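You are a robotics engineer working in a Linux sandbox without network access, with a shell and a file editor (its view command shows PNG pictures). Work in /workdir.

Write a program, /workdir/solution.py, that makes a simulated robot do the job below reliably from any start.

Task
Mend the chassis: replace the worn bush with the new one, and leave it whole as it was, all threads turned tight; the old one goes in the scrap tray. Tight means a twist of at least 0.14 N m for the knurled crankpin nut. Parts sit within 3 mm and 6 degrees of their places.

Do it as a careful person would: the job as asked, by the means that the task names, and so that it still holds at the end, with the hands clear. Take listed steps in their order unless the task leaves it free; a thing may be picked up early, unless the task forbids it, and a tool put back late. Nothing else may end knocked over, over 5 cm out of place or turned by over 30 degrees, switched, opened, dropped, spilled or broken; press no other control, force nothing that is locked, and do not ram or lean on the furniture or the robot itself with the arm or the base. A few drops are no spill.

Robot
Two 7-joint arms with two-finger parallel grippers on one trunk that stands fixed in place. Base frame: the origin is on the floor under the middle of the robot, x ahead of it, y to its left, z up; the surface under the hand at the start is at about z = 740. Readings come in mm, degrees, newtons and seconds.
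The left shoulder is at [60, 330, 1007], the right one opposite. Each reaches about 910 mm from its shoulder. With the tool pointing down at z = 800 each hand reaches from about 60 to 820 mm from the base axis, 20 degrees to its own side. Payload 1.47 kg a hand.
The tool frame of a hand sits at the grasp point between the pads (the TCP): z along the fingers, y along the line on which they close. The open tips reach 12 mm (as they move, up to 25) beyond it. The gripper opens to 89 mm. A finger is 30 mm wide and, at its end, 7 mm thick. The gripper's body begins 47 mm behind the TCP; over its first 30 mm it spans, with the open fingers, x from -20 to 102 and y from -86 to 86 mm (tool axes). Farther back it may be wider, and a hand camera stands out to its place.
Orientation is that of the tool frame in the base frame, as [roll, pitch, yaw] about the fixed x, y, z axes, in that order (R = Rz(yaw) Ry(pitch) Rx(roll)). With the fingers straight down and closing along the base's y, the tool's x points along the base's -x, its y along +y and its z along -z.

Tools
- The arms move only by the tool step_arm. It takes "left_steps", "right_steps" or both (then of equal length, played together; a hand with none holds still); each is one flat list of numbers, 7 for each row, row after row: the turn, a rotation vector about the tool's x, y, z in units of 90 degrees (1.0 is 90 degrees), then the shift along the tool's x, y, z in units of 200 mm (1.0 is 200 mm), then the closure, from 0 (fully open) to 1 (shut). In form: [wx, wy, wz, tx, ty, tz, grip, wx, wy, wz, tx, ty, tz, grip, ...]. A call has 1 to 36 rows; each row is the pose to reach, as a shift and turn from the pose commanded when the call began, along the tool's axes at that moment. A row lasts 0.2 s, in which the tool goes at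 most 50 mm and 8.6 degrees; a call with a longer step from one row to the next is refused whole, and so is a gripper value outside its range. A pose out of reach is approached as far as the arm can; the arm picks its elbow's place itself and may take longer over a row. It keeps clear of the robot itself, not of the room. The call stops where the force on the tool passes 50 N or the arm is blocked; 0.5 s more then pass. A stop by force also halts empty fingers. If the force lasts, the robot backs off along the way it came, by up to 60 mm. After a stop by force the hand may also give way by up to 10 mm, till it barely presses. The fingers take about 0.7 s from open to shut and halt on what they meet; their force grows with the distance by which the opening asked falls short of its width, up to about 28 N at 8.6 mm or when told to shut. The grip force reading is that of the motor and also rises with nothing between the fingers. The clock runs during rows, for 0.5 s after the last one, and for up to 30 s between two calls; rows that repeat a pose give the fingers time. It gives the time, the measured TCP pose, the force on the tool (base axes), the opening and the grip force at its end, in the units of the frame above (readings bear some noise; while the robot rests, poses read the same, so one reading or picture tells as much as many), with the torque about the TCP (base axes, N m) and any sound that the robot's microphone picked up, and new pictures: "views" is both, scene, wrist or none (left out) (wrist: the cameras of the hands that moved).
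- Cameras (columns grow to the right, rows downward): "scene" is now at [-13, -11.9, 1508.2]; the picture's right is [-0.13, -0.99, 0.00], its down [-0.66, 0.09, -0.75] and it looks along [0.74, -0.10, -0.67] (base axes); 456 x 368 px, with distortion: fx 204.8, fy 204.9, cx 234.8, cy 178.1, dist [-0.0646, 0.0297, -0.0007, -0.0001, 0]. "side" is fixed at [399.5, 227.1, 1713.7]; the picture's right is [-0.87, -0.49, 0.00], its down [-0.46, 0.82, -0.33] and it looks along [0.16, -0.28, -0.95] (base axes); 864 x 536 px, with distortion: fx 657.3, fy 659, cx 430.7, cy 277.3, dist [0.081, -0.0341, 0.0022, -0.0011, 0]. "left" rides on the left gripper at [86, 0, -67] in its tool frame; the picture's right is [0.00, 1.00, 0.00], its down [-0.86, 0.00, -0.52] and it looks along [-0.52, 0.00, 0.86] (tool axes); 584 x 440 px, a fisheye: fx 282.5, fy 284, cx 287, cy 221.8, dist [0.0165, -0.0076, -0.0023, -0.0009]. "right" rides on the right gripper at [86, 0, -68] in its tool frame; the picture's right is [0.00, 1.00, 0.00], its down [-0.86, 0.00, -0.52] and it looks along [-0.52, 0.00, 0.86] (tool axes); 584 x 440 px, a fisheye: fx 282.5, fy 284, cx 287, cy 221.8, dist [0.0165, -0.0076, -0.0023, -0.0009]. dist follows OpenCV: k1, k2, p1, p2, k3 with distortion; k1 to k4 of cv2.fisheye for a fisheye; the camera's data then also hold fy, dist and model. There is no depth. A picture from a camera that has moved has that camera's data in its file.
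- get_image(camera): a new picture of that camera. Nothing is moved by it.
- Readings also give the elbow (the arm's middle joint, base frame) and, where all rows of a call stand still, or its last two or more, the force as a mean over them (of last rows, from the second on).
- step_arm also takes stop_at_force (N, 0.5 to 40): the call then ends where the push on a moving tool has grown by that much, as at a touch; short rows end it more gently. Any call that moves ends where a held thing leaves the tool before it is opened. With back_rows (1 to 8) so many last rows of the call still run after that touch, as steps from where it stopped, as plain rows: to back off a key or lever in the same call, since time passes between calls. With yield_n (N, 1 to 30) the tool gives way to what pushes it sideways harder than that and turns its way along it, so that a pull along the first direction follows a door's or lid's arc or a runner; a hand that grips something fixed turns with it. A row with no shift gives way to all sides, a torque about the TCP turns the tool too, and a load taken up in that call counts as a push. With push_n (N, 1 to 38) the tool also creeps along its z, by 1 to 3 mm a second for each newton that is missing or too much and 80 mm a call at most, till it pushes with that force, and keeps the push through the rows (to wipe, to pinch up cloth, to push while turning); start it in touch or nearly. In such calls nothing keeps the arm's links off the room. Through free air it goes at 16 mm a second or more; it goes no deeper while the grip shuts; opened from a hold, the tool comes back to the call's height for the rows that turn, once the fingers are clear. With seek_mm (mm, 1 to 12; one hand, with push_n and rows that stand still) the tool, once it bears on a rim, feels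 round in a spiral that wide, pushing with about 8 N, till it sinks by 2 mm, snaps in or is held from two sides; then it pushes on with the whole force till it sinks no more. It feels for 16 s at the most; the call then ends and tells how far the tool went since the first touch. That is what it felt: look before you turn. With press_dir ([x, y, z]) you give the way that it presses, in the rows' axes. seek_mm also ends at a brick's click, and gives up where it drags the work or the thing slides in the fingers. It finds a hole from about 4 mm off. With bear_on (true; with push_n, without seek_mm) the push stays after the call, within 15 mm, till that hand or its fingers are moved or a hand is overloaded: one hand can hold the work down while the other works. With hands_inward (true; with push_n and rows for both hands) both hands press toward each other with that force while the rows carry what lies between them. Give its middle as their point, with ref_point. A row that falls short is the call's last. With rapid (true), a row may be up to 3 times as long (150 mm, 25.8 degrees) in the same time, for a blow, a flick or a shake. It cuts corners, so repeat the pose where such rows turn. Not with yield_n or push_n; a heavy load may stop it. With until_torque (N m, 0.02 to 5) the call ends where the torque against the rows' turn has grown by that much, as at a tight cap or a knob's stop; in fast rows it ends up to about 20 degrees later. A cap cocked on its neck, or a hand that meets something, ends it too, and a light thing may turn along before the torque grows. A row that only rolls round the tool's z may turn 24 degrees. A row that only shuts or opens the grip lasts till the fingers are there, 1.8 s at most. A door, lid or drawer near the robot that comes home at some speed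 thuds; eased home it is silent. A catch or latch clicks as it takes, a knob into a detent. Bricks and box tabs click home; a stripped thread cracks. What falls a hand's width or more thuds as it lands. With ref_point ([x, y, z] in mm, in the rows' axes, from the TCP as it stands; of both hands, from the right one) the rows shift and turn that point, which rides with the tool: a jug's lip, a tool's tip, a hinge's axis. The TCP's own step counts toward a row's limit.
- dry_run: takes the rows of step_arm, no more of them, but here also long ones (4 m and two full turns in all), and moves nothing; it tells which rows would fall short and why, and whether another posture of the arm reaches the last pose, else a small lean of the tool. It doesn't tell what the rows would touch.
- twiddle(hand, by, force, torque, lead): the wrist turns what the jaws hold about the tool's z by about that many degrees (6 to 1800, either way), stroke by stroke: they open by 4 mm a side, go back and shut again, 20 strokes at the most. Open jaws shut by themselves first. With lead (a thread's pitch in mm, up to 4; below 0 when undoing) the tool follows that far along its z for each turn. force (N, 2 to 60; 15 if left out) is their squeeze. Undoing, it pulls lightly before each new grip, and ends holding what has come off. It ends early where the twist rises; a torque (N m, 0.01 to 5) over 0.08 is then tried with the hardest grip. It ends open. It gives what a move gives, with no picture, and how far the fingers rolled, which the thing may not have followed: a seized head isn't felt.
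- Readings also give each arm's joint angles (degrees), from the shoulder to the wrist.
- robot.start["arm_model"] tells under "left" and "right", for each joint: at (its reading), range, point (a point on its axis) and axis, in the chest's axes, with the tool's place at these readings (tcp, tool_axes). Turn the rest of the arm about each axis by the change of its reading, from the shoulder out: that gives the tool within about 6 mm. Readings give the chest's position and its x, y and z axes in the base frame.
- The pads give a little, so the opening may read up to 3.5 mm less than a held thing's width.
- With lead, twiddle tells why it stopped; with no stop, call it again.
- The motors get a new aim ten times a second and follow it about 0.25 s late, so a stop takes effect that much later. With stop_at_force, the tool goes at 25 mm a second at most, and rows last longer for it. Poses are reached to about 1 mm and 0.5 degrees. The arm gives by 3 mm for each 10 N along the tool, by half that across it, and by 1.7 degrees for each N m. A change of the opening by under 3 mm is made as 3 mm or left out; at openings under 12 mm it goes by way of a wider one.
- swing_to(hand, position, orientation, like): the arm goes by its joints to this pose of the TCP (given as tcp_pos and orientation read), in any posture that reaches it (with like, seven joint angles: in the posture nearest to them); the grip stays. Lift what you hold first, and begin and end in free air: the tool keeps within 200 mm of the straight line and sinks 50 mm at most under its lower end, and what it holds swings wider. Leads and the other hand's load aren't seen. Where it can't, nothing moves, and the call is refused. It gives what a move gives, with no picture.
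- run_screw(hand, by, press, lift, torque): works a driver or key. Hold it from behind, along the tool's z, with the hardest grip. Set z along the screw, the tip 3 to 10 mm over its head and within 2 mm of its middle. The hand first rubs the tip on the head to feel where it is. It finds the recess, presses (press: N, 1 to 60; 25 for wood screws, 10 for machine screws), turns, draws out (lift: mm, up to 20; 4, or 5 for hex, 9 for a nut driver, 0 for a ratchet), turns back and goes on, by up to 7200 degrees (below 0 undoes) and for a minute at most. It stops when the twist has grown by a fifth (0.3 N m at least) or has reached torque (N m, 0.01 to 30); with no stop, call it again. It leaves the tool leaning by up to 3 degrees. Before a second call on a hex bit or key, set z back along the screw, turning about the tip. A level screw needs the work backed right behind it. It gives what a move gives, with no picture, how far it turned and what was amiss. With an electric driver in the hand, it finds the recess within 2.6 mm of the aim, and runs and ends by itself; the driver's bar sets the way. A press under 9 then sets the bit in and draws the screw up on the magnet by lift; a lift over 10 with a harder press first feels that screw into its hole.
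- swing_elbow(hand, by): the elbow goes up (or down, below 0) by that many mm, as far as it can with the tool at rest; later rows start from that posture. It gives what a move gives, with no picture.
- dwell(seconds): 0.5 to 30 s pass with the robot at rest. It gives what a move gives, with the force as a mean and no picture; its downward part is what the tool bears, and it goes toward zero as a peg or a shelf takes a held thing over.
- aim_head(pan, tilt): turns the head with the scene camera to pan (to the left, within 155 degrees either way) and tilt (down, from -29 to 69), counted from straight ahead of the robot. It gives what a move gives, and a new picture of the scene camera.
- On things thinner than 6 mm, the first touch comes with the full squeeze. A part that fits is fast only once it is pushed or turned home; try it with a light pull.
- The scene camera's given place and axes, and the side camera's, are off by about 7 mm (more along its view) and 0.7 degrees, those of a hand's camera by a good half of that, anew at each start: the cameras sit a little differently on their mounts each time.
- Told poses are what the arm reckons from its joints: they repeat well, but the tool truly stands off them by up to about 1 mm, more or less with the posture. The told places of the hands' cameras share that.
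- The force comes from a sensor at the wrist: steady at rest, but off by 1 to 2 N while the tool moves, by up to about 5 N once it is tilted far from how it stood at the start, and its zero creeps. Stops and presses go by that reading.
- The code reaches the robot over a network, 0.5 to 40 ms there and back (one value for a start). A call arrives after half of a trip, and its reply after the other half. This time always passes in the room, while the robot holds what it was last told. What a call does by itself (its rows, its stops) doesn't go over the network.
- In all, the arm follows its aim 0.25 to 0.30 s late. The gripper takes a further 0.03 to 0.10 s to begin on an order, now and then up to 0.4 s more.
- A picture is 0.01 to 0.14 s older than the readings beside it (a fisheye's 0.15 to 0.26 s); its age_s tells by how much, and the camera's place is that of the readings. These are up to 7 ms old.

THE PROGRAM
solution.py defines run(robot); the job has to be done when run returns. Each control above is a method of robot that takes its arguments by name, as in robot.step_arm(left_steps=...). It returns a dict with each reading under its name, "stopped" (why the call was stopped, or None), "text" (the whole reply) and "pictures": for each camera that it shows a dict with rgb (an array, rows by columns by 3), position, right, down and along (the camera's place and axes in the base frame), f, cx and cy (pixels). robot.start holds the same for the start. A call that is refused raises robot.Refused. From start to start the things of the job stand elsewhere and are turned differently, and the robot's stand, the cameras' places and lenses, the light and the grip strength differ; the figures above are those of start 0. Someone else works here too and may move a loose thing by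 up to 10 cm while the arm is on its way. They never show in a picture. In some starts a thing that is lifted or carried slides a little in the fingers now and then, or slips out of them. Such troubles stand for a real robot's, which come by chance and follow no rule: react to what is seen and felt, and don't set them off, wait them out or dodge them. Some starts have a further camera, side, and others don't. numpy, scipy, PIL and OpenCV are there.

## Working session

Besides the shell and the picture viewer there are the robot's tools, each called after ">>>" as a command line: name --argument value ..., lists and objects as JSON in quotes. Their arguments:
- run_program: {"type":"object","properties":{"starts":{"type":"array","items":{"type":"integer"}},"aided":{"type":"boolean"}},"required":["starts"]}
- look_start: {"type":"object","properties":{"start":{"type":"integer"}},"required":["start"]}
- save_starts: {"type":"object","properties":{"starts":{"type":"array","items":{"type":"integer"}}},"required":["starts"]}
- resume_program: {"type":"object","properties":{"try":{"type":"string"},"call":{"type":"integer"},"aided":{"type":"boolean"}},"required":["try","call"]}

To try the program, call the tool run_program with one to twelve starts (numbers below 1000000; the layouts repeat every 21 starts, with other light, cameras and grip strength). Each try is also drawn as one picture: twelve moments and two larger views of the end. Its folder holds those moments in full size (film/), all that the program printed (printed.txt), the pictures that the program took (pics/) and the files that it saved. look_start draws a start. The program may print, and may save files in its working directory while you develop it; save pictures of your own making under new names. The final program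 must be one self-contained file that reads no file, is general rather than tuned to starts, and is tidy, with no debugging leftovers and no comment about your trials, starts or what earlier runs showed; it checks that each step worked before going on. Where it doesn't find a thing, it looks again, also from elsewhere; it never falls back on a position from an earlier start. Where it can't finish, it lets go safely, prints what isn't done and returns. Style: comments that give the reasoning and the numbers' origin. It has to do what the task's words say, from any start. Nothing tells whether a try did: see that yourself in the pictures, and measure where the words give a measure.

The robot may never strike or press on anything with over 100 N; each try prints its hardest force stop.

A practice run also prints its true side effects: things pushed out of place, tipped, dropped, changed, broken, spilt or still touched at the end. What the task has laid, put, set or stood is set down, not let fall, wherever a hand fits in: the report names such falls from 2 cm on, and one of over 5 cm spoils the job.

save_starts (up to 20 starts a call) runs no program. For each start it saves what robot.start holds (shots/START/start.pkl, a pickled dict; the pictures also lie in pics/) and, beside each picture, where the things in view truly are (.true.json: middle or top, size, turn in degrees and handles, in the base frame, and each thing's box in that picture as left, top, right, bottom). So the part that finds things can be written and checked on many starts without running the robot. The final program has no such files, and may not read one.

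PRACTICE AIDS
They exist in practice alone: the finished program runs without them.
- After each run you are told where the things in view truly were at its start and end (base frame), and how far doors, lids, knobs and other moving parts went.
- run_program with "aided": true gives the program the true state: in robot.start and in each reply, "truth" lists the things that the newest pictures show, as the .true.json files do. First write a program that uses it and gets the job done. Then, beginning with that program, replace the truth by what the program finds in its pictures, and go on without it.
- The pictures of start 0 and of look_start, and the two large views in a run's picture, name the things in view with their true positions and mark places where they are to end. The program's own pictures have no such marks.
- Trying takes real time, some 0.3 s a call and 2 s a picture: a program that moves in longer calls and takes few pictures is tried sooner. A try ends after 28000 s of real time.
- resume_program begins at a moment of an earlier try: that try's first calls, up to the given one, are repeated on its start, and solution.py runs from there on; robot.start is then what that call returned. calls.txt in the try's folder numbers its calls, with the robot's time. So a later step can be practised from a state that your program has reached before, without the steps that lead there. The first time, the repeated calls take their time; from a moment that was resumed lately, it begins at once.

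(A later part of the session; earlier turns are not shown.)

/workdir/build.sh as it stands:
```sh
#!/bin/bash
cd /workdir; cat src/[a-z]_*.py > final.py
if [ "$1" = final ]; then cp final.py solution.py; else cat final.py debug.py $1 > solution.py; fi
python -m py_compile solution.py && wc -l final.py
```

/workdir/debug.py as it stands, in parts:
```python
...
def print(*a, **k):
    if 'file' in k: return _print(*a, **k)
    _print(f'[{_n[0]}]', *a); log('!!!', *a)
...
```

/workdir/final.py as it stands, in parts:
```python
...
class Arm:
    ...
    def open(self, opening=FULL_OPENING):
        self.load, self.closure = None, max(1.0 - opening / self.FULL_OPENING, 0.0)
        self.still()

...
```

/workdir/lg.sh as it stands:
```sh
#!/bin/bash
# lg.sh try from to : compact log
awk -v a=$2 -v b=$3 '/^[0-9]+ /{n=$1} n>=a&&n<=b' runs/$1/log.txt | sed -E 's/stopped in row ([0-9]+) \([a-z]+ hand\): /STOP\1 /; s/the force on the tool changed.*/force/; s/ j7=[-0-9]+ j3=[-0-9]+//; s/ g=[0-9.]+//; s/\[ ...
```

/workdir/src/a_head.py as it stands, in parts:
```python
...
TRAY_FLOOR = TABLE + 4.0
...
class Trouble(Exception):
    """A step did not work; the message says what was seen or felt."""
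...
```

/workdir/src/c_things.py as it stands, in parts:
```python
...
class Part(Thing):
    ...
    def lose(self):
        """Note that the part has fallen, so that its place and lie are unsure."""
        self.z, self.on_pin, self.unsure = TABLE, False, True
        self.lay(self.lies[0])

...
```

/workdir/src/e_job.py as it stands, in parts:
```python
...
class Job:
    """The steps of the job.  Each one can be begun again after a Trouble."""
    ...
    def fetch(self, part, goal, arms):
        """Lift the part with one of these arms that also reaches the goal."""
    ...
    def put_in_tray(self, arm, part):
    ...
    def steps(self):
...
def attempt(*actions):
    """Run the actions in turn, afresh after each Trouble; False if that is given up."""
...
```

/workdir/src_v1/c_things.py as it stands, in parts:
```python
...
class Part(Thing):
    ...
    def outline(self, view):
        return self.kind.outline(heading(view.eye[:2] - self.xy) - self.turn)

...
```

```bash
cd /workdir && ./lg.sh 023_start14 118 215 200 | grep -v "^ fit.*14, 14" | grep -v "travel<" | cut -c1-220
```

```text
120 274s r still<open<look_at p=[657.3 -17.5 874.6] yaw=-8 F=[-0.1 -0.1 -0.1] Mz=0.00 w=59.6 
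121 275s r still<look<look p=[657.3 -17.5 874.6] yaw=-8 F=[-0.2 -0.2 -0.1] Mz=0.00 w=59.6 
 T newbush[637,325,747]y144t0 crankpin[659,-20,808]y-90t0 shortcou[430,90,745]y-90t0 knurledc[529,230,746]y16t0 knurledc[531,-70,746]y-36t0 wornbush[659,180,808]y-90t0 scraptra[687,-282,754]y-74t0
122 276s r go<retire<travel p=[656. -18.6 960.3] yaw=-8 F=[-0.2 -0.1 0.3] Mz=0.00 w=59.6 
125 283s l still<open<take p=[658.6 181.7 874. ] yaw=21 F=[0.4 -0.1 0.6] Mz=0.00 w=33.7 
126 284s l go<take<lift p=[658.5 179.5 874.6] yaw=21 F=[0.6 -0.2 0.2] Mz=-0.02 w=33.7 
127 287s l feel_to<take<lift p=[658.6 179.5 831.9] yaw=21 F=[0.6 -0.2 0.6] Mz=0.00 w=33.7 
128 288s l still<shut<shut_on p=[658.4 179.7 831.7] yaw=21 F=[0.5 0.2 0.5] Mz=0.00 w=20.0 
129 291s l feel_to<lift<fetch p=[658.7 179.6 865.6] yaw=21 F=[0.2 -0.2 -0.1] Mz=0.00 w=20.0 
130 292s l go<rise<lift p=[658.1 180.1 874.4] yaw=21 F=[0.3 -0.4 -0.1] Mz=0.00 w=20.0 
132 294s l still<look<look p=[531.1 49.5 875.1] yaw=4 F=[0.6 -0.3 -0.1] Mz=-0.01 w=20.0 
 T newbush[637,325,747]y144t0 crankpin[659,-20,808]y-90t0 shortcou[430,90,745]y-90t0 knurledc[529,230,746]y16t0 knurledc[531,-70,746]y-36t0 wornbush[532,50,852]y-107t1 scraptra[687,-282,754]y-74t0
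 match scrap tray share=0.76 [682.3 -261.5] -68
 match rod share=0.81 [429.9 89.9] 88
 match new bush share=0.96 [632.3 316. ] 0
 match left nut share=0.94 [529.7 229.7] 0
 match right nut share=0.93 [531. -72.6] 0
133 301s l feel_to<set_down<set_down p=[531. 49.2 790.1] yaw=4 F=[0.3 -0.2 -0.2] Mz=0.00 w=20.0 
134 304s l feel_to<set_down<set_down p=[531.6 48.9 770.8] yaw=4 F=[0.2 0.1 0.7] Mz=-0.01 w=20.0 STOP10 force
135 305s l feel_to<set_down<set_down p=[531.4 49. 770.8] yaw=4 F=[0.5 -0.6 0.7] Mz=-0.02 w=20.0 STOP3 force
136 306s l still<open<set_down p=[531.4 49.2 770.7] yaw=4 F=[0.5 0. 0.5] Mz=-0.01 w=34.1 
137 307s l go<rise<set_down p=[530.7 49.1 874.9] yaw=4 F=[0.5 -0.1 0.5] Mz=0.00 w=34.1 
138 308s l go<retire<travel p=[530.5 49.8 959.2] yaw=4 F=[0.6 -0.1 0.3] Mz=0.00 w=34.1 
141 314s r still<open<take p=[532.1 47.7 875. ] yaw=4 F=[-0.2 -0.1 0. ] Mz=0.00 w=33.7 
142 314s r still<look<look p=[532. 47.7 875. ] yaw=4 F=[-0.3 -0.2 -0.1] Mz=0.00 w=33.7 
 T newbush[637,325,747]y144t0 crankpin[659,-20,808]y-90t0 shortcou[430,90,745]y-90t0 knurledc[529,230,746]y16t0 knurledc[531,-70,746]y-36t0 wornbush[532,49,747]y-107t0 scraptra[687,-282,754]y-74t0
 match worn bush share=0.94 [528.9 49. ] 0
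143 318s r feel_to<take<lift p=[532. 47.4 805.7] yaw=4 F=[-0.2 -0.2 -0.1] Mz=0.00 w=33.7 
144 319s r still<look<look p=[531.8 47.8 806. ] yaw=4 F=[-0.3 -0.1 -0.2] Mz=0.00 w=33.7 
 T newbush[637,325,747]y144t0 crankpin[659,-20,808]y-90t0 shortcou[430,90,745]y-90t0 knurledc[529,230,746]y16t0 knurledc[531,-70,746]y-36t0 wornbush[496,141,747]y-112t0 scraptra[687,-282,754]y-74t0
 fit worn bush score=0.03 [536.71, 41.21, 740.0] dz=0.0 turn=4.30 spans=(8, 8, 0, 0)
!!! Trouble: the worn bush does not show under the fingers.
145 320s r still<open<let_go p=[531.8 47.8 806. ] yaw=4 F=[-0.2 -0.1 -0.1] Mz=0.00 w=37.6 
146 321s r go<rise<let_go p=[531.7 47.7 873.8] yaw=4 F=[-0.4 -0.2 -0.5] Mz=0.00 w=37.6 
147 322s r go<retire<travel p=[532.3 48.1 960.4] yaw=4 F=[-0.3 -0.2 -0.3] Mz=0.00 w=37.6 
150 327s l still<open<look_at p=[537. 39.3 874.2] yaw=4 F=[0.6 -0.2 0.5] Mz=0.00 w=60.1 
151 328s l still<look<look p=[537. 39.2 874.3] yaw=4 F=[0.6 -0.1 0.6] Mz=0.00 w=60.1 
 T newbush[637,325,747]y144t0 crankpin[659,-20,808]y-90t0 shortcou[430,90,745]y-90t0 knurledc[529,230,746]y16t0 knurledc[531,-70,746]y-36t0 wornbush[496,141,747]y-112t0 scraptra[687,-282,754]y-74t0
 match worn bush share=0.93 [494.2 138.7] 0
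153 330s l still<open<look_at p=[493.6 139. 874.9] yaw=11 F=[0.8 0. 0.5] Mz=-0.01 w=60.1 
154 331s l still<look<look p=[493.6 139. 874.9] yaw=11 F=[0.6 -0.2 0.4] Mz=-0.01 w=60.1 
 T newbush[637,325,747]y144t0 crankpin[659,-20,808]y-90t0 shortcou[430,90,745]y-90t0 knurledc[529,230,746]y16t0 knurledc[531,-70,746]y-36t0 wornbush[496,141,747]y-112t0 scraptra[687,-282,754]y-74t0
155 332s l roll<go<travel p=[493.8 138.3 875. ] yaw=102 F=[0.7 -0.2 0.3] Mz=-0.01 w=60.1 
157 334s l still<open<look_at p=[494. 139.3 875.1] yaw=101 F=[0.5 -0.1 0.3] Mz=0.00 w=60.1 
158 334s l still<look<look p=[493.9 139.3 875. ] yaw=101 F=[0.6 -0.1 0.5] Mz=-0.01 w=60.1 
 T newbush[637,325,747]y144t0 crankpin[659,-20,808]y-90t0 shortcou[430,90,745]y-90t0 knurledc[529,230,746]y16t0 knurledc[531,-70,746]y-36t0 wornbush[496,141,747]y-112t0 scraptra[687,-282,754]y-74t0
 tell_lie worn bush bush_outline [494.2 138.7] 4.2999999999999865 score=0.51
159 336s l go<retire<travel p=[494.4 139.3 960.2] yaw=101 F=[0.7 0.1 0.2] Mz=-0.01 w=60.1 
162 343s r still<open<take p=[493.2 140. 872. ] yaw=12 F=[-0.2 -0.1 0. ] Mz=0.00 w=33.7 
163 344s r still<look<look p=[493.2 140. 872.1] yaw=12 F=[-0.2 0. 0. ] Mz=0.00 w=33.7 
 T newbush[637,325,747]y144t0 crankpin[659,-20,808]y-90t0 shortcou[430,90,745]y-90t0 knurledc[529,230,746]y16t0 knurledc[531,-70,746]y-36t0 wornbush[496,141,747]y-112t0
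 match worn bush share=0.94 [491.7 141.2] 0
164 348s r feel_to<take<lift p=[493.4 139.6 806.3] yaw=13 F=[-0.2 -0.1 -0.1] Mz=0.00 w=33.7 
165 348s r still<look<look p=[493.8 139.5 806.2] yaw=12 F=[-0.3 0. -0.1] Mz=0.00 w=33.7 
 T newbush[637,325,747]y144t0 crankpin[659,-20,808]y-90t0 shortcou[430,90,745]y-90t0 knurledc[529,230,746]y16t0 knurledc[531,-70,746]y-36t0 wornbush[496,141,747]y-112t0
 fit worn bush score=0.51 [495.62, 141.32, 740.0] dz=0.0 turn=4.30 spans=(8, 8, 0, 0)
166 349s r go<take<lift p=[495.7 141.8 806.5] yaw=12 F=[-0.4 -0.3 0. ] Mz=0.01 w=33.7 
167 352s r feel_to<take<lift p=[495.4 141.8 770. ] yaw=12 F=[-0.5 -0.1 0. ] Mz=0.00 w=33.7 
168 353s r still<shut<shut_on p=[495.4 141.7 770.1] yaw=12 F=[-0.3 -0.3 0.1] Mz=0.01 w=20.0 
169 354s r go<rise<lift p=[495. 141. 875.] yaw=12 F=[-0.4 -0.3 -1.2] Mz=0.01 w=20.0 
171 358s r still<look<look p=[681.8 -261.6 874.4] yaw=-29 F=[-0.1 -0.2 -0.7] Mz=0.00 w=20.0 
 T newbush[637,325,747]y144t0 crankpin[659,-20,808]y-90t0 shortcou[430,90,745]y-90t0 knurledc[529,230,746]y16t0 knurledc[531,-70,746]y-36t0 wornbush[682,-262,851]y-153t0 scraptra[687,-282,754]y-74t0
 match scrap tray share=0.73 [689.8 -284. ] -74
173 360s r still<look<look p=[689.7 -284. 875.1] yaw=-31 F=[-0.3 -0.1 -0.7] Mz=0.01 w=20.0 
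 T newbush[637,325,747]y144t0 crankpin[659,-20,808]y-90t0 shortcou[430,90,745]y-90t0 knurledc[529,230,746]y16t0 knurledc[531,-70,746]y-36t0 wornbush[690,-285,852]y-156t0 scraptra[687,-282,754]y-74t0
 match scrap tray share=0.81 [689.8 -281.5] -72
174 362s r still<open<set_down p=[689.8 -284. 875.2] yaw=-31 F=[-0.2 -0.1 0.1] Mz=0.01 w=34.1 
 | heard: thud
!!! Trouble: DROP.
176 364s r still<open<look_at p=[689.7 -284. 875.2] yaw=-31 F=[-0.1 0. -0.2] Mz=0.01 w=60.1 
177 364s r still<look<look p=[689.7 -283.9 875.2] yaw=-31 F=[-0.1 -0.1 0. ] Mz=0.01 w=60.1 
 T newbush[637,325,747]y144t0 crankpin[659,-20,808]y-90t0 shortcou[430,90,745]y-90t0 knurledc[529,230,746]y16t0 knurledc[531,-70,746]y-36t0 wornbush[690,-285,751]y-160t0 scraptra[687,-282,754]y-74t0
 match worn bush share=0.89 [689.7 -284. ] 0
179 366s r still<open<look_at p=[689.7 -284. 875.2] yaw=-31 F=[-0.3 0.1 0. ] Mz=0.01 w=60.1 
180 367s r still<look<look p=[689.7 -284. 875.2] yaw=-31 F=[-0.1 -0.1 -0.1] Mz=0.00 w=60.1 
 T newbush[637,325,747]y144t0 crankpin[659,-20,808]y-90t0 shortcou[430,90,745]y-90t0 knurledc[529,230,746]y16t0 knurledc[531,-70,746]y-36t0 wornbush[690,-285,751]y-160t0 scraptra[687,-282,754]y-74t0
181 368s r roll<go<travel p=[689.8 -284. 874.3] yaw=-121 F=[0.1 -0.2 0. ] Mz=0.01 w=60.1 
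183 370s r still<open<look_at p=[689.6 -283.6 875.4] yaw=-121 F=[-0.1 0. 0. ] Mz=0.00 w=60.1 
184 371s r still<look<look p=[689.6 -283.6 875.4] yaw=-121 F=[-0.2 0.1 -0.2] Mz=0.01 w=60.1 
 T newbush[637,325,747]y144t0 crankpin[659,-20,808]y-90t0 shortcou[430,90,745]y-90t0 knurledc[529,230,746]y16t0 knurledc[531,-70,746]y-36t0 wornbush[690,-285,751]y-160t0 scraptra[687,-282,754]y-74t0
 tell_lie worn bush bush_outline [689.7 -284. ] -31.10000000000001 score=0.29
185 372s r roll<go<travel p=[689.9 -284.7 875.6] yaw=-30 F=[-0.1 -0.5 0.2] Mz=0.00 w=60.1 
187 374s r still<open<look_at p=[689.7 -281.1 874.4] yaw=-31 F=[-0.1 0. -0.2] Mz=0.00 w=60.1 
188 374s r still<look<look p=[689.7 -281.1 874.5] yaw=-31 F=[-0.3 0. -0.2] Mz=0.01 w=60.1 
 T newbush[637,325,747]y144t0 crankpin[659,-20,808]y-90t0 shortcou[430,90,745]y-90t0 knurledc[529,230,746]y16t0 knurledc[531,-70,746]y-36t0 wornbush[690,-285,751]y-160t0 scraptra[687,-282,754]y-74t0
 match scrap tray share=0.90 [689.8 -284. ] -74
 match worn bush share=0.88 [689.7 -284. ] 0
!!! again True [689.7 -284. ] [689.8 -284. ] bush_outline
190 377s r still<open<take p=[689.8 -284.2 875.3] yaw=-31 F=[-0.3 0. -0.1] Mz=0.00 w=34.1 
191 378s r still<look<look p=[689.8 -284.2 875.3] yaw=-31 F=[-0.4 0. 0. ] Mz=0.00 w=34.1 
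 T newbush[637,325,747]y144t0 crankpin[659,-20,808]y-90t0 shortcou[430,90,745]y-90t0 knurledc[529,230,746]y16t0 knurledc[531,-70,746]y-36t0 wornbush[690,-285,751]y-160t0 scraptra[687,-282,754]y-74t0
 match worn bush share=0.89 [689.7 -284. ] 0
192 382s r feel_to<take<lift p=[689.6 -284.3 809.2] yaw=-31 F=[-0.3 0.1 0. ] Mz=0.01 w=34.1 
193 382s r still<look<look p=[689.7 -284.3 809.6] yaw=-31 F=[-0.3 -0.1 0.1] Mz=0.01 w=34.1 
 T newbush[637,325,747]y144t0 crankpin[659,-20,808]y-90t0 shortcou[430,90,745]y-90t0 knurledc[529,230,746]y16t0 knurledc[531,-70,746]y-36t0 wornbush[690,-285,751]y-160t0 scraptra[687,-282,754]y-74t0
 fit worn bush score=0.32 [690.06, -284.43, 744.0] dz=0.0 turn=-31.10 spans=(8, 8, 0, 0)
194 383s r go<take<lift p=[689.9 -284.3 810. ] yaw=-31 F=[-0.1 -0.1 -0.1] Mz=0.00 w=34.1 
195 386s r feel_to<take<lift p=[689.9 -284.4 775.1] yaw=-31 F=[-0.4 0.1 0. ] Mz=0.01 w=34.1 
196 387s r still<shut<shut_on p=[689.8 -284.4 775. ] yaw=-31 F=[-0.2 0.1 0.1] Mz=0.01 w=20.0 
197 388s r go<rise<lift p=[690.5 -284. 876.5] yaw=-31 F=[-0.2 0. -0.5] Mz=0.01 w=20.0 
199 390s r still<look<look p=[689.6 -284. 873.3] yaw=-31 F=[-0.1 -0.1 -0.6] Mz=0.01 w=20.0 
 T newbush[637,325,747]y144t0 crankpin[659,-20,808]y-90t0 shortcou[430,90,745]y-90t0 knurledc[529,230,746]y16t0 knurledc[531,-70,746]y-36t0 wornbush[690,-285,849]y-160t0 scraptra[687,-282,754]y-74t0
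 match scrap tray share=0.80 [689.8 -281.5] -72
200 394s r feel_to<set_down<set_down p=[688.8 -283.5 795.1] yaw=-31 F=[-0.3 0. -0.6] Mz=0.00 w=20.0 
201 397s r feel_to<set_down<set_down p=[689.8 -283.4 774.9] yaw=-31 F=[-0.4 -0.2 0.2] Mz=0.01 w=20.0 STOP11 force
202 398s r feel_to<set_down<set_down p=[688.9 -283.3 774.9] yaw=-31 F=[-0.3 -0.1 0.5] Mz=0.01 w=20.0 STOP4 force
203 399s r still<open<set_down p=[689. -283.2 774.8] yaw=-31 F=[-0.3 -0.1 -0.1] Mz=0.01 w=34.1 
204 401s r go<rise<set_down p=[688.5 -283.7 875.5] yaw=-31 F=[-0.2 -0.1 0. ] Mz=0.00 w=34.1 
205 402s r go<retire<travel p=[688.1 -283.9 958.5] yaw=-31 F=[-0.7 -0.1 -0.2] Mz=0.00 w=34.1 
208 406s l still<open<take p=[632.4 315. 874.5] yaw=34 F=[0.7 0. 0.9] Mz=0.00 w=34.1 
209 407s l still<look<look p=[632.4 315. 874.5] yaw=34 F=[0.6 0. 0.5] Mz=-0.01 w=34.1 
 T newbush[637,325,747]y144t0 crankpin[659,-20,808]y-90t0 shortcou[430,90,745]y-90t0 knurledc[529,230,746]y16t0 knurledc[531,-70,746]y-36t0 wornbush[689,-284,751]y-160t0 scraptra[687,-282,754]y-74t0
 match new bush share=0.98 [634.8 323.5] 0
210 408s l go<take<lift p=[634.8 323.1 875.1] yaw=34 F=[0.5 0.1 0.5] Mz=0.00 w=34.1 
211 411s l feel_to<take<lift p=[635. 324.1 805.6] yaw=34 F=[0.6 0.2 0.7] Mz=0.00 w=34.1 
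212 412s l still<look<look p=[635.1 324.1 805.9] yaw=34 F=[0.6 0. 0.7] Mz=-0.01 w=34.1 
 T newbush[637,325,747]y144t0 crankpin[659,-20,808]y-90t0 shortcou[430,90,745]y-90t0 knurledc[529,230,746]y16t0 knurledc[531,-70,746]y-36t0 wornbush[689,-284,751]y-160t0 scraptra[687,-282,754]y-74t0
 fit new bush score=0.53 [637.12, 325.08, 740.0] dz=0.0 turn=0.00 spans=(8, 8, 0, 0)
213 413s l go<take<lift p=[637. 325.2 806.1] yaw=35 F=[0.5 0.2 0.6] Mz=-0.01 w=34.1 
214 416s l feel_to<take<lift p=[637. 324.7 771.1] yaw=35 F=[0.6 0.3 0.8] Mz=-0.01 w=34.1 
215 417s l still<shut<shut_on p=[637. 324.7 771.2] yaw=35 F=[0.7 0.5 0.7] Mz=0.00 w=20.0 
```

```bash
cd /workdir && for s in 4 6 8 12; do echo == $s; grep -B5 -A3 "DROP" runs/023_start$s/log.txt | cut -c1-200; done; ls runs/023_start6; tail -5 runs/023_start6/printed.txt
```

```text
== 4
153 322s r still<look<look p=[ 496.7 -255.1  875.5] yaw=-25 j7=-145 j3=6 F=[-0.1  0.1 -0.3] Mz=-0.01 w=20.0 g=28.0 
    T newbush[506,106,747]y-176t0 crankpin[609,-20,808]y-90t0 shortcou[390,89,745]y-90t0 knurledc[491,250,746]y18t0 knurledc[471,-70,746]y-33t0 wornbush[497,-255,851]y-140t0 scraptra[495,-251,754]y-91
    match scrap tray share=0.84 [ 496.5 -254.7] -94
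154 323s r still<open<set_down p=[ 496.8 -255.1  875.5] yaw=-25 j7=-145 j3=6 F=[-0.1  0.1  0.2] Mz=-0.01 w=34.0 g=0.0 
    | heard: thud
!!! Trouble: DROP.
155 324s r go<travel<look_at p=[ 496.7 -255.1  875.4] yaw=-25 j7=-145 j3=6 F=[0.  0.  0.3] Mz=-0.01 w=34.0 g=0.0 
156 325s r still<open<look_at p=[ 496.7 -255.1  875.4] yaw=-25 j7=-145 j3=6 F=[-0.2 -0.1  0.3] Mz=-0.01 w=60.0 g=0.1 
157 326s r still<look<look p=[ 496.7 -255.1  875.4] yaw=-25 j7=-145 j3=6 F=[-0.3  0.   0.2] Mz=-0.01 w=60.0 g=0.0 
== 6
153 323s r still<look<look p=[ 700.4 -332.6  874.7] yaw=-36 j7=-144 j3=1 F=[ 0.4 -0.2 -0.4] Mz=0.00 w=20.1 g=28.4 
    T newbush[661,297,747]y-176t0 crankpin[609,-70,808]y-90t0 shortcou[430,30,745]y-90t0 knurledc[490,212,746]y30t0 knurledc[490,-149,746]y-31t0 wornbush[701,-332,851]y-143t0 scraptra[697,-333,754]y-1
    match scrap tray share=0.88 [ 697.5 -332.6] 60
154 325s r still<open<set_down p=[ 700.5 -332.6  874.8] yaw=-35 j7=-144 j3=1 F=[ 0.3 -0.2  0.2] Mz=0.00 w=33.8 g=0.0 
    | heard: thud
!!! Trouble: DROP.
155 326s r go<travel<look_at p=[ 700.4 -332.6  874.7] yaw=-35 j7=-144 j3=1 F=[ 0.4 -0.3  0.1] Mz=0.00 w=33.8 g=0.1 
156 327s r still<open<look_at p=[ 700.1 -332.7  875.4] yaw=-35 j7=-144 j3=1 F=[ 0.3 -0.3  0.1] Mz=0.00 w=60.0 g=0.1 
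157 327s r still<look<look p=[ 700.2 -332.7  875.5] yaw=-35 j7=-144 j3=1 F=[ 0.4 -0.4  0.1] Mz=0.00 w=60.0 g=0.2 
== 8
152 325s r still<look<look p=[ 602.4 -285.   875.1] yaw=-30 j7=-143 j3=6 F=[-0.4  0.8 -1.2] Mz=-0.01 w=20.1 g=27.7 
    T newbush[523,308,747]y137t0 crankpin[609,-20,808]y-90t0 shortcou[391,10,745]y-90t0 knurledc[471,191,746]y11t0 knurledc[491,-90,746]y-35t0 wornbush[603,-285,851]y-144t0 scraptra[600,-283,754]y-87t
    match scrap tray share=0.85 [ 602.3 -285.2] -86
153 327s r still<open<set_down p=[ 602.4 -285.   875.2] yaw=-30 j7=-143 j3=6 F=[-0.4  0.6 -0.4] Mz=-0.01 w=33.9 g=0.0 
    | heard: thud
!!! Trouble: DROP.
154 328s r go<travel<look_at p=[ 602.4 -284.9  875.1] yaw=-30 j7=-143 j3=7 F=[-0.4  0.4 -0.3] Mz=-0.01 w=33.9 g=0.1 
155 328s r still<open<look_at p=[ 602.4 -284.9  875.1] yaw=-30 j7=-143 j3=7 F=[-0.4  0.5 -0.5] Mz=-0.01 w=60.0 g=0.0 
156 329s r still<look<look p=[ 602.4 -284.9  875.1] yaw=-30 j7=-143 j3=7 F=[-0.3  0.3 -0.4] Mz=-0.01 w=60.0 g=0.0 
== 12
137 304s r still<look<look p=[ 593.2 -336.2  876. ] yaw=-36 j7=-144 j3=2 F=[ 0.3 -0.4 -0.7] Mz=0.01 w=19.9 g=27.9 
    T newbush[458,263,747]y-75t0 crankpin[609,-120,808]y-90t0 shortcou[410,-10,745]y-89t0 knurledc[490,151,746]y27t0 knurledc[490,-190,746]y-33t0 wornbush[592,-335,852]y-127t0 scraptra[593,-336,754]y-
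    match scrap tray share=0.80 [ 597.  -338.7] -80
138 306s r still<open<set_down p=[ 593.3 -336.1  876.2] yaw=-36 j7=-144 j3=2 F=[ 0.5 -0.4 -0.1] Mz=0.01 w=34.0 g=0.1 
    | heard: thud
!!! Trouble: DROP.
139 306s r go<travel<look_at p=[ 593.1 -336.1  874.7] yaw=-36 j7=-144 j3=2 F=[ 0.4 -0.5 -0.3] Mz=0.01 w=34.0 g=0.0 
140 308s r still<open<look_at p=[ 593.1 -336.1  874.7] yaw=-36 j7=-144 j3=2 F=[ 0.3 -0.6 -0.1] Mz=0.01 w=60.1 g=0.0 
141 308s r still<look<look p=[ 593.1 -336.1  874.8] yaw=-36 j7=-144 j3=2 F=[ 0.3 -0.5 -0.3] Mz=0.01 w=60.1 g=0.0 
calls.txt
film
film.png
log.txt
looks.pkl
pics
printed.txt
solution.py
[154] Trouble: DROP.
[168] again False [ 697.9 -332.6] [ 700.  -335.1] bush_outline
```

```bash
cd /workdir && cat > x5.py <<'EOF'

def run(robot):
    """The worn bush is dropped into the tray, then taken up and set down again."""
    job = Job(robot)
    old = Job.set_down; state = {}
    def set_down(self, arm, part, floor):
        if floor == TRAY_FLOOR and not state:
            state['x'] = 1; arm.open(34.0); part.lose(); raise Trouble('DROP')
        return old(self, arm, part, floor)
    Job.set_down = set_down
    for name, step in list(job.steps())[:7]:
        attempt(job.let_go, job.find_again, step)
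    print('again', job.worn.xy, job.tray.xy, job.worn.lie.outline.__name__)
    attempt(job.let_go, job.find_again, lambda: job.put_in_tray(job.fetch(job.worn, job.tray.xy, job.arms), job.worn))
    attempt(job.let_go, *(arm.retire for arm in job.arms))
EOF
./build.sh x5.py
```

```text
1320 final.py
```

>>> run_program --starts '[6,8,14,2,3,5,7,9,10,11,15,16]' --aided true

```text
start 6: the program ran to its end; ended at 370 s after 186 calls; force stops 0; side effects: none; picture: runs/024_start6/film.png
truly, at the start (base frame, mm): new bush middle [661.0, 297.0, 747.0], turned -176.0 degrees; crankpin bush middle [609.0, -70.0, 808.0], turned -90.0 degrees; short coupling rod middle [609.0, 30.0, 810.0], turned -90.0 degrees; knurled crankpin nut middle [609.0, 130.0, 822.0], turned -90.0 degrees; knurled crankpin nut middle [609.0, -70.0, 822.0], turned -90.0 degrees; worn bush middle [609.0, 130.0, 808.0], turned -90.0 degrees; tray top [697.0, -333.0, 744.0], turned -121.0 degrees; scrap tray middle [697.0, -333.0, 754.0], turned -121.0 degrees
truly, at the end (base frame, mm): new bush middle [661.0, 297.0, 747.0], turned -176.0 degrees; crankpin bush middle [609.0, -70.0, 808.0], turned -90.0 degrees; short coupling rod middle [430.0, 30.0, 745.0], turned -90.0 degrees; knurled crankpin nut middle [489.0, 211.0, 746.0], turned 33.0 degrees; knurled crankpin nut middle [491.0, -150.0, 746.0], turned -30.0 degrees; worn bush middle [701.0, -336.0, 751.0], turned -145.0 degrees; tray top [697.0, -333.0, 744.0], turned -121.0 degrees; scrap tray middle [697.0, -333.0, 754.0], turned -121.0 degrees; fire bar middle [395.0, -587.0, 764.0], turned 0.0 degrees; fire bar middle [395.0, -620.0, 764.0], turned 0.0 degrees; fire bar middle [395.0, -653.0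, 764.0], turned 0.0 degrees; fire bar middle [395.0, -686.0, 764.0], turned 0.0 degrees
[154] Trouble: DROP.
[168] again [ 700.8 -332.8] [ 700.1 -335.5] bush_outline

start 8: the program ran to its end; ended at 369 s after 186 calls; force stops 0; side effects: none; picture: runs/024_start8/film.png
truly, at the start (base frame, mm): new bush middle [523.0, 308.0, 747.0], turned 137.0 degrees; crankpin bush middle [609.0, -20.0, 808.0], turned -90.0 degrees; short coupling rod middle [609.0, 80.0, 810.0], turned -90.0 degrees; knurled crankpin nut middle [609.0, 180.0, 822.0], turned -90.0 degrees; knurled crankpin nut middle [609.0, -20.0, 822.0], turned -90.0 degrees; worn bush middle [609.0, 180.0, 808.0], turned -90.0 degrees; tray top [600.0, -283.0, 744.0], turned -87.0 degrees; scrap tray middle [600.0, -283.0, 754.0], turned -87.0 degrees
truly, at the end (base frame, mm): new bush middle [523.0, 308.0, 747.0], turned 137.0 degrees; crankpin bush middle [609.0, -20.0, 808.0], turned -90.0 degrees; short coupling rod middle [391.0, 10.0, 745.0], turned -90.0 degrees; knurled crankpin nut middle [470.0, 191.0, 746.0], turned 12.0 degrees; knurled crankpin nut middle [491.0, -90.0, 746.0], turned -34.0 degrees; worn bush middle [603.0, -284.0, 751.0], turned -142.0 degrees; tray top [600.0, -283.0, 744.0], turned -87.0 degrees; scrap tray middle [600.0, -283.0, 754.0], turned -87.0 degrees; fire bar middle [395.0, -537.0, 764.0], turned 0.0 degrees; fire bar middle [395.0, -570.0, 764.0], turned 0.0 degrees; fire bar middle [395.0, -603.0, 764.0], turned 0.0 degrees; fire bar middle [395.0, -636.0, 764.0], turned 0.0 degrees; fire bar middle [395.0, -669.0, 764.0], turned 0.0 degrees
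[154] Trouble: DROP.
[168] again [ 599.5 -284.7] [ 602.3 -285.1] bush_outline

start 14: the program ran to its end; ended at 373 s after 185 calls; force stops 0; side effects: cw bush worn was dropped, not set down; picture: runs/024_start14/film.png
truly, at the start (base frame, mm): new bush middle [637.0, 325.0, 747.0], turned 144.0 degrees; crankpin bush middle [659.0, -20.0, 808.0], turned -90.0 degrees; short coupling rod middle [659.0, 80.0, 810.0], turned -90.0 degrees; knurled crankpin nut middle [659.0, 180.0, 822.0], turned -90.0 degrees; knurled crankpin nut middle [659.0, -20.0, 822.0], turned -90.0 degrees; worn bush middle [659.0, 180.0, 808.0], turned -90.0 degrees; tray top [687.0, -282.0, 744.0], turned -74.0 degrees; scrap tray middle [687.0, -282.0, 754.0], turned -74.0 degrees
truly, at the end (base frame, mm): new bush middle [637.0, 325.0, 747.0], turned 144.0 degrees; crankpin bush middle [659.0, -20.0, 808.0], turned -90.0 degrees; short coupling rod middle [430.0, 91.0, 745.0], turned -91.0 degrees; knurled crankpin nut middle [530.0, 250.0, 746.0], turned 18.0 degrees; knurled crankpin nut middle [530.0, -70.0, 746.0], turned -35.0 degrees; worn bush middle [690.0, -284.0, 751.0], turned -143.0 degrees; tray top [687.0, -282.0, 744.0], turned -74.0 degrees; scrap tray middle [687.0, -282.0, 754.0], turned -74.0 degrees; fire bar middle [445.0, -537.0, 764.0], turned 0.0 degrees; fire bar middle [445.0, -570.0, 764.0], turned 0.0 degrees; fire bar middle [445.0, -603.0, 764.0], turned 0.0 degrees; fire bar middle [445.0, -636.0, 764.0], turned 0.0 degrees; fire bar middle [445.0, -669.0, 764.0], turned 0.0 degrees; chassis leaflet middle [892.0, 153.0, 873.0], turned -79.0 degrees
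[153] Trouble: DROP.
[167] again [ 689.7 -284. ] [ 689.7 -284. ] bush_outline

start 2: the program ran to its end; ended at 375 s after 193 calls; force stops 0; side effects: none; picture: runs/024_start2/film.png
truly, at the start (base frame, mm): new bush middle [699.0, 380.0, 747.0], turned -86.0 degrees; crankpin bush middle [609.0, 30.0, 808.0], turned -90.0 degrees; short coupling rod middle [609.0, 130.0, 810.0], turned -90.0 degrees; knurled crankpin nut middle [609.0, 230.0, 822.0], turned -90.0 degrees; knurled crankpin nut middle [609.0, 30.0, 822.0], turned -90.0 degrees; worn bush middle [609.0, 230.0, 808.0], turned -90.0 degrees; tray top [625.0, -203.0, 744.0], turned -89.0 degrees; scrap tray middle [625.0, -203.0, 754.0], turned -89.0 degrees
truly, at the end (base frame, mm): new bush middle [699.0, 380.0, 747.0], turned -86.0 degrees; crankpin bush middle [609.0, 30.0, 808.0], turned -90.0 degrees; short coupling rod middle [430.0, 130.0, 745.0], turned -90.0 degrees; knurled crankpin nut middle [491.0, 311.0, 746.0], turned 27.0 degrees; knurled crankpin nut middle [490.0, -49.0, 746.0], turned 12.0 degrees; worn bush middle [629.0, -204.0, 751.0], turned -138.0 degrees; tray top [625.0, -203.0, 744.0], turned -89.0 degrees; scrap tray middle [625.0, -203.0, 754.0], turned -89.0 degrees; fire bar middle [395.0, -487.0, 764.0], turned 0.0 degrees; fire bar middle [395.0, -520.0, 764.0], turned 0.0 degrees; fire bar middle [395.0, -553.0, 764.0], turned 0.0 degrees; fire bar middle [395.0, -586.0, 764.0], turned 0.0 degrees; fire bar middle [395.0, -619.0, 764.0], turned 0.0 degrees
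[161] Trouble: DROP.
[175] again [ 624.9 -201.6] [ 627.7 -204.1] bush_outline

start 3: the program ran to its end; ended at 342 s after 167 calls; force stops 0; side effects: cw bush worn was dropped, not set down; picture: runs/024_start3/film.png
truly, at the start (base frame, mm): new bush middle [484.0, 102.0, 747.0], turned 62.0 degrees; crankpin bush middle [659.0, -170.0, 808.0], turned -90.0 degrees; short coupling rod middle [659.0, -70.0, 810.0], turned -90.0 degrees; knurled crankpin nut middle [659.0, 30.0, 822.0], turned -90.0 degrees; knurled crankpin nut middle [659.0, -170.0, 822.0], turned -90.0 degrees; worn bush middle [659.0, 30.0, 808.0], turned -90.0 degrees; tray top [561.0, -23.0, 744.0], turned 87.0 degrees; scrap tray middle [561.0, -23.0, 754.0], turned 87.0 degrees
truly, at the end (base frame, mm): new bush middle [484.0, 102.0, 747.0], turned 62.0 degrees; crankpin bush middle [659.0, -170.0, 808.0], turned -90.0 degrees; short coupling rod middle [410.0, -90.0, 745.0], turned -90.0 degrees; knurled crankpin nut middle [550.0, 191.0, 746.0], turned 41.0 degrees; knurled crankpin nut middle [531.0, -230.0, 746.0], turned -39.0 degrees; worn bush middle [564.0, -24.0, 751.0], turned -70.0 degrees; tray top [561.0, -23.0, 744.0], turned 87.0 degrees; fire bar middle [445.0, -687.0, 764.0], turned 0.0 degrees; scrap tray middle [561.0, -23.0, 754.0], turned 87.0 degrees
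[133] Trouble: DROP.
[149] again [557.5 -21.3] [562.4 -24. ] bush_outline

start 5: the program ran to its end; ended at 335 s after 170 calls; force stops 0; side effects: none; picture: runs/024_start5/film.png
truly, at the start (base frame, mm): new bush middle [488.0, 258.0, 747.0], turned 28.0 degrees; crankpin bush middle [609.0, -170.0, 808.0], turned -90.0 degrees; short coupling rod middle [609.0, -70.0, 810.0], turned -90.0 degrees; knurled crankpin nut middle [609.0, 30.0, 822.0], turned -90.0 degrees; knurled crankpin nut middle [609.0, -170.0, 822.0], turned -90.0 degrees; worn bush middle [609.0, 30.0, 808.0], turned -90.0 degrees; tray top [521.0, -371.0, 744.0], turned -65.0 degrees; scrap tray middle [521.0, -371.0, 754.0], turned -65.0 degrees
truly, at the end (base frame, mm): new bush middle [488.0, 258.0, 747.0], turned 28.0 degrees; crankpin bush middle [609.0, -170.0, 808.0], turned -90.0 degrees; short coupling rod middle [390.0, -30.0, 745.0], turned -90.0 degrees; knurled crankpin nut middle [490.0, 110.0, 746.0], turned 27.0 degrees; knurled crankpin nut middle [471.0, -210.0, 746.0], turned -38.0 degrees; worn bush middle [526.0, -372.0, 751.0], turned -125.0 degrees; tray top [521.0, -371.0, 744.0], turned -65.0 degrees; scrap tray middle [521.0, -371.0, 754.0], turned -65.0 degrees; fire bar middle [395.0, -687.0, 764.0], turned 0.0 degrees
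[138] Trouble: DROP.
[152] again [ 515.7 -361.9] [ 523.8 -372. ] bush_outline

start 7: the program ran to its end; ended at 329 s after 171 calls; force stops 0; side effects: none; picture: runs/024_start7/film.png
truly, at the start (base frame, mm): new bush middle [605.0, 230.0, 747.0], turned -33.0 degrees; crankpin bush middle [609.0, -170.0, 808.0], turned -90.0 degrees; short coupling rod middle [609.0, -70.0, 810.0], turned -90.0 degrees; knurled crankpin nut middle [609.0, 30.0, 822.0], turned -90.0 degrees; knurled crankpin nut middle [609.0, -170.0, 822.0], turned -90.0 degrees; worn bush middle [609.0, 30.0, 808.0], turned -90.0 degrees; tray top [567.0, -349.0, 744.0], turned -93.0 degrees
truly, at the end (base frame, mm): new bush middle [605.0, 230.0, 747.0], turned -33.0 degrees; crankpin bush middle [609.0, -170.0, 808.0], turned -90.0 degrees; short coupling rod middle [391.0, -9.0, 745.0], turned -90.0 degrees; knurled crankpin nut middle [492.0, 111.0, 746.0], turned 28.0 degrees; knurled crankpin nut middle [470.0, -190.0, 746.0], turned -33.0 degrees; worn bush middle [570.0, -353.0, 751.0], turned -122.0 degrees; tray top [567.0, -349.0, 744.0], turned -93.0 degrees; scrap tray middle [567.0, -349.0, 754.0], turned -93.0 degrees; chassis leaflet middle [847.0, -156.0, 873.0], turned -94.0 degrees; fire bar middle [395.0, -687.0, 764.0], turned 0.0 degrees
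[138] Trouble: DROP.
[152] again [ 561.5 -352.2] [ 568.7 -352.2] bush_outline

start 9: the program ran to its end; ended at 372 s after 185 calls; force stops 0; side effects: none; picture: runs/024_start9/film.png
truly, at the start (base frame, mm): new bush middle [602.0, 143.0, 747.0], turned 6.0 degrees; crankpin bush middle [659.0, -20.0, 808.0], turned -90.0 degrees; short coupling rod middle [659.0, 80.0, 810.0], turned -90.0 degrees; knurled crankpin nut middle [659.0, 180.0, 822.0], turned -90.0 degrees; knurled crankpin nut middle [659.0, -20.0, 822.0], turned -90.0 degrees; worn bush middle [659.0, 180.0, 808.0], turned -90.0 degrees; tray top [635.0, -241.0, 744.0], turned -90.0 degrees; scrap tray middle [635.0, -241.0, 754.0], turned -90.0 degrees
truly, at the end (base frame, mm): new bush middle [602.0, 143.0, 747.0], turned 6.0 degrees; crankpin bush middle [659.0, -20.0, 808.0], turned -90.0 degrees; short coupling rod middle [429.0, 91.0, 745.0], turned -91.0 degrees; knurled crankpin nut middle [530.0, 231.0, 746.0], turned 17.0 degrees; knurled crankpin nut middle [530.0, -71.0, 746.0], turned -34.0 degrees; worn bush middle [639.0, -241.0, 751.0], turned -140.0 degrees; tray top [635.0, -241.0, 744.0], turned -90.0 degrees; scrap tray middle [635.0, -241.0, 754.0], turned -90.0 degrees; fire bar middle [445.0, -537.0, 764.0], turned 0.0 degrees; fire bar middle [445.0, -570.0, 764.0], turned 0.0 degrees; fire bar middle [445.0, -603.0, 764.0], turned 0.0 degrees; fire bar middle [445.0, -636.0, 764.0], turned 0.0 degrees; fire bar middle [445.0, -669.0, 764.0], turned 0.0 degrees; chassis leaflet middle [907.0, 174.0, 873.0], turned -98.0 degrees
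[153] Trouble: DROP.
[167] again [ 637.8 -241.6] [ 638.  -241.6] bush_outline

start 10: the program ran to its end; ended at 392 s after 209 calls; force stops 0; side effects: none; picture: runs/024_start10/film.png
truly, at the start (base frame, mm): new bush middle [514.0, 281.0, 747.0], turned -166.0 degrees; crankpin bush middle [609.0, 30.0, 808.0], turned -90.0 degrees; short coupling rod middle [609.0, 130.0, 810.0], turned -90.0 degrees; knurled crankpin nut middle [609.0, 230.0, 822.0], turned -90.0 degrees; knurled crankpin nut middle [609.0, 30.0, 822.0], turned -90.0 degrees; worn bush middle [609.0, 230.0, 808.0], turned -90.0 degrees; tray top [627.0, -176.0, 744.0], turned -74.0 degrees; scrap tray middle [627.0, -176.0, 754.0], turned -74.0 degrees
truly, at the end (base frame, mm): new bush middle [514.0, 281.0, 747.0], turned -166.0 degrees; crankpin bush middle [609.0, 30.0, 808.0], turned -90.0 degrees; short coupling rod middle [411.0, 130.0, 745.0], turned -90.0 degrees; knurled crankpin nut middle [531.0, 391.0, 746.0], turned 36.0 degrees; knurled crankpin nut middle [491.0, -50.0, 746.0], turned 12.0 degrees; worn bush middle [633.0, -178.0, 751.0], turned -133.0 degrees; tray top [627.0, -176.0, 744.0], turned -74.0 degrees; fire bar middle [395.0, -487.0, 764.0], turned 0.0 degrees; scrap tray middle [627.0, -176.0, 754.0], turned -74.0 degrees; fire bar middle [395.0, -520.0, 764.0], turned 0.0 degrees; chassis leaflet middle [832.0, 191.0, 873.0], turned -94.0 degrees; fire bar middle [395.0, -553.0, 764.0], turned 0.0 degrees; fire bar middle [395.0, -586.0, 764.0], turned 0.0 degrees; fire bar middle [395.0, -619.0, 764.0], turned 0.0 degrees
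[137] Trouble: the worn bush slipped from the fingers.
[177] Trouble: DROP.
[191] again [ 626.9 -188.6] [ 631.6 -178.3] bush_outline

start 11: the program ran to its end; ended at 367 s after 189 calls; force stops 0; side effects: none; picture: runs/024_start11/film.png
truly, at the start (base frame, mm): new bush middle [560.0, 259.0, 747.0], turned 90.0 degrees; crankpin bush middle [659.0, -20.0, 808.0], turned -90.0 degrees; short coupling rod middle [659.0, 80.0, 810.0], turned -90.0 degrees; knurled crankpin nut middle [659.0, 180.0, 822.0], turned -90.0 degrees; knurled crankpin nut middle [659.0, -20.0, 822.0], turned -90.0 degrees; worn bush middle [659.0, 180.0, 808.0], turned -90.0 degrees; tray top [590.0, -198.0, 744.0], turned -52.0 degrees; scrap tray middle [590.0, -198.0, 754.0], turned -52.0 degrees; chassis leaflet middle [938.0, 206.0, 873.0], turned -89.0 degrees
truly, at the end (base frame, mm): new bush middle [560.0, 259.0, 747.0], turned 90.0 degrees; crankpin bush middle [659.0, -20.0, 808.0], turned -91.0 degrees; short coupling rod middle [450.0, 111.0, 745.0], turned -91.0 degrees; knurled crankpin nut middle [551.0, 370.0, 746.0], turned 33.0 degrees; knurled crankpin nut middle [531.0, -70.0, 746.0], turned -36.0 degrees; worn bush middle [594.0, -200.0, 751.0], turned -135.0 degrees; tray top [590.0, -198.0, 744.0], turned -52.0 degrees; scrap tray middle [590.0, -198.0, 754.0], turned -52.0 degrees; fire bar middle [445.0, -537.0, 764.0], turned 0.0 degrees; fire bar middle [445.0, -570.0, 764.0], turned 0.0 degrees; fire bar middle [445.0, -603.0, 764.0], turned 0.0 degrees; fire bar middle [445.0, -636.0, 764.0], turned 0.0 degrees; fire bar middle [445.0, -669.0, 764.0], turned 0.0 degrees; chassis leaflet middle [938.0, 206.0,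 873.0], turned -89.0 degrees
[157] Trouble: DROP.
[171] again [ 592.6 -197.6] [ 592.6 -200.1] bush_outline

start 15: the program ran to its end; ended at 421 s after 217 calls; force stops 0; side effects: none; picture: runs/024_start15/film.png
truly, at the start (base frame, mm): new bush middle [605.0, 309.0, 747.0], turned 113.0 degrees; crankpin bush middle [659.0, -20.0, 808.0], turned -90.0 degrees; short coupling rod middle [659.0, 80.0, 810.0], turned -90.0 degrees; knurled crankpin nut middle [659.0, 180.0, 822.0], turned -90.0 degrees; knurled crankpin nut middle [659.0, -20.0, 822.0], turned -90.0 degrees; worn bush middle [659.0, 180.0, 808.0], turned -90.0 degrees; tray top [709.0, -261.0, 744.0], turned -53.0 degrees
truly, at the end (base frame, mm): new bush middle [605.0, 309.0, 747.0], turned 113.0 degrees; crankpin bush middle [659.0, -20.0, 808.0], turned -90.0 degrees; short coupling rod middle [471.0, 31.0, 745.0], turned -90.0 degrees; knurled crankpin nut middle [532.0, 211.0, 746.0], turned 16.0 degrees; knurled crankpin nut middle [550.0, -150.0, 746.0], turned -47.0 degrees; worn bush middle [713.0, -263.0, 751.0], turned -143.0 degrees; tray top [709.0, -261.0, 744.0], turned -53.0 degrees; scrap tray middle [709.0, -261.0, 754.0], turned -53.0 degrees; fire bar middle [445.0, -537.0, 764.0], turned 0.0 degrees; fire bar middle [445.0, -570.0, 764.0], turned 0.0 degrees; fire bar middle [445.0, -603.0, 764.0], turned 0.0 degrees; fire bar middle [445.0, -636.0, 764.0], turned 0.0 degrees; fire bar middle [445.0, -669.0, 764.0], turned 0.0 degrees
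[35] Trouble: the views of the crankpin do not agree.
[185] Trouble: DROP.
[199] again [ 711.6 -263.8] [ 713.7 -263.5] bush_outline

start 16: the program ran to its end; ended at 373 s after 191 calls; force stops 0; side effects: none; picture: runs/024_start16/film.png
truly, at the start (base frame, mm): new bush middle [430.0, 271.0, 747.0], turned -168.0 degrees; crankpin bush middle [609.0, -70.0, 808.0], turned -90.0 degrees; short coupling rod middle [609.0, 30.0, 810.0], turned -90.0 degrees; knurled crankpin nut middle [609.0, 130.0, 822.0], turned -90.0 degrees; knurled crankpin nut middle [609.0, -70.0, 822.0], turned -90.0 degrees; worn bush middle [609.0, 130.0, 808.0], turned -90.0 degrees; tray top [514.0, -303.0, 744.0], turned -117.0 degrees; scrap tray middle [514.0, -303.0, 754.0], turned -117.0 degrees
truly, at the end (base frame, mm): new bush middle [430.0, 271.0, 747.0], turned -168.0 degrees; crankpin bush middle [609.0, -70.0, 808.0], turned -90.0 degrees; short coupling rod middle [470.0, 71.0, 745.0], turned -90.0 degrees; knurled crankpin nut middle [550.0, 310.0, 746.0], turned 43.0 degrees; knurled crankpin nut middle [491.0, -130.0, 746.0], turned -28.0 degrees; worn bush middle [516.0, -304.0, 751.0], turned -140.0 degrees; tray top [514.0, -303.0, 744.0], turned -117.0 degrees; scrap tray middle [514.0, -303.0, 754.0], turned -117.0 degrees; fire bar middle [395.0, -587.0, 764.0], turned 0.0 degrees; fire bar middle [395.0, -620.0, 764.0], turned 0.0 degrees; fire bar middle [395.0, -653.0, 764.0], turned 0.0 degrees; fire bar middle [395.0, -686.0, 764.0], turned 0.0 degrees
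[159] Trouble: DROP.
[173] again [ 514.  -306.4] [ 516.2 -304.4] bush_outline
```

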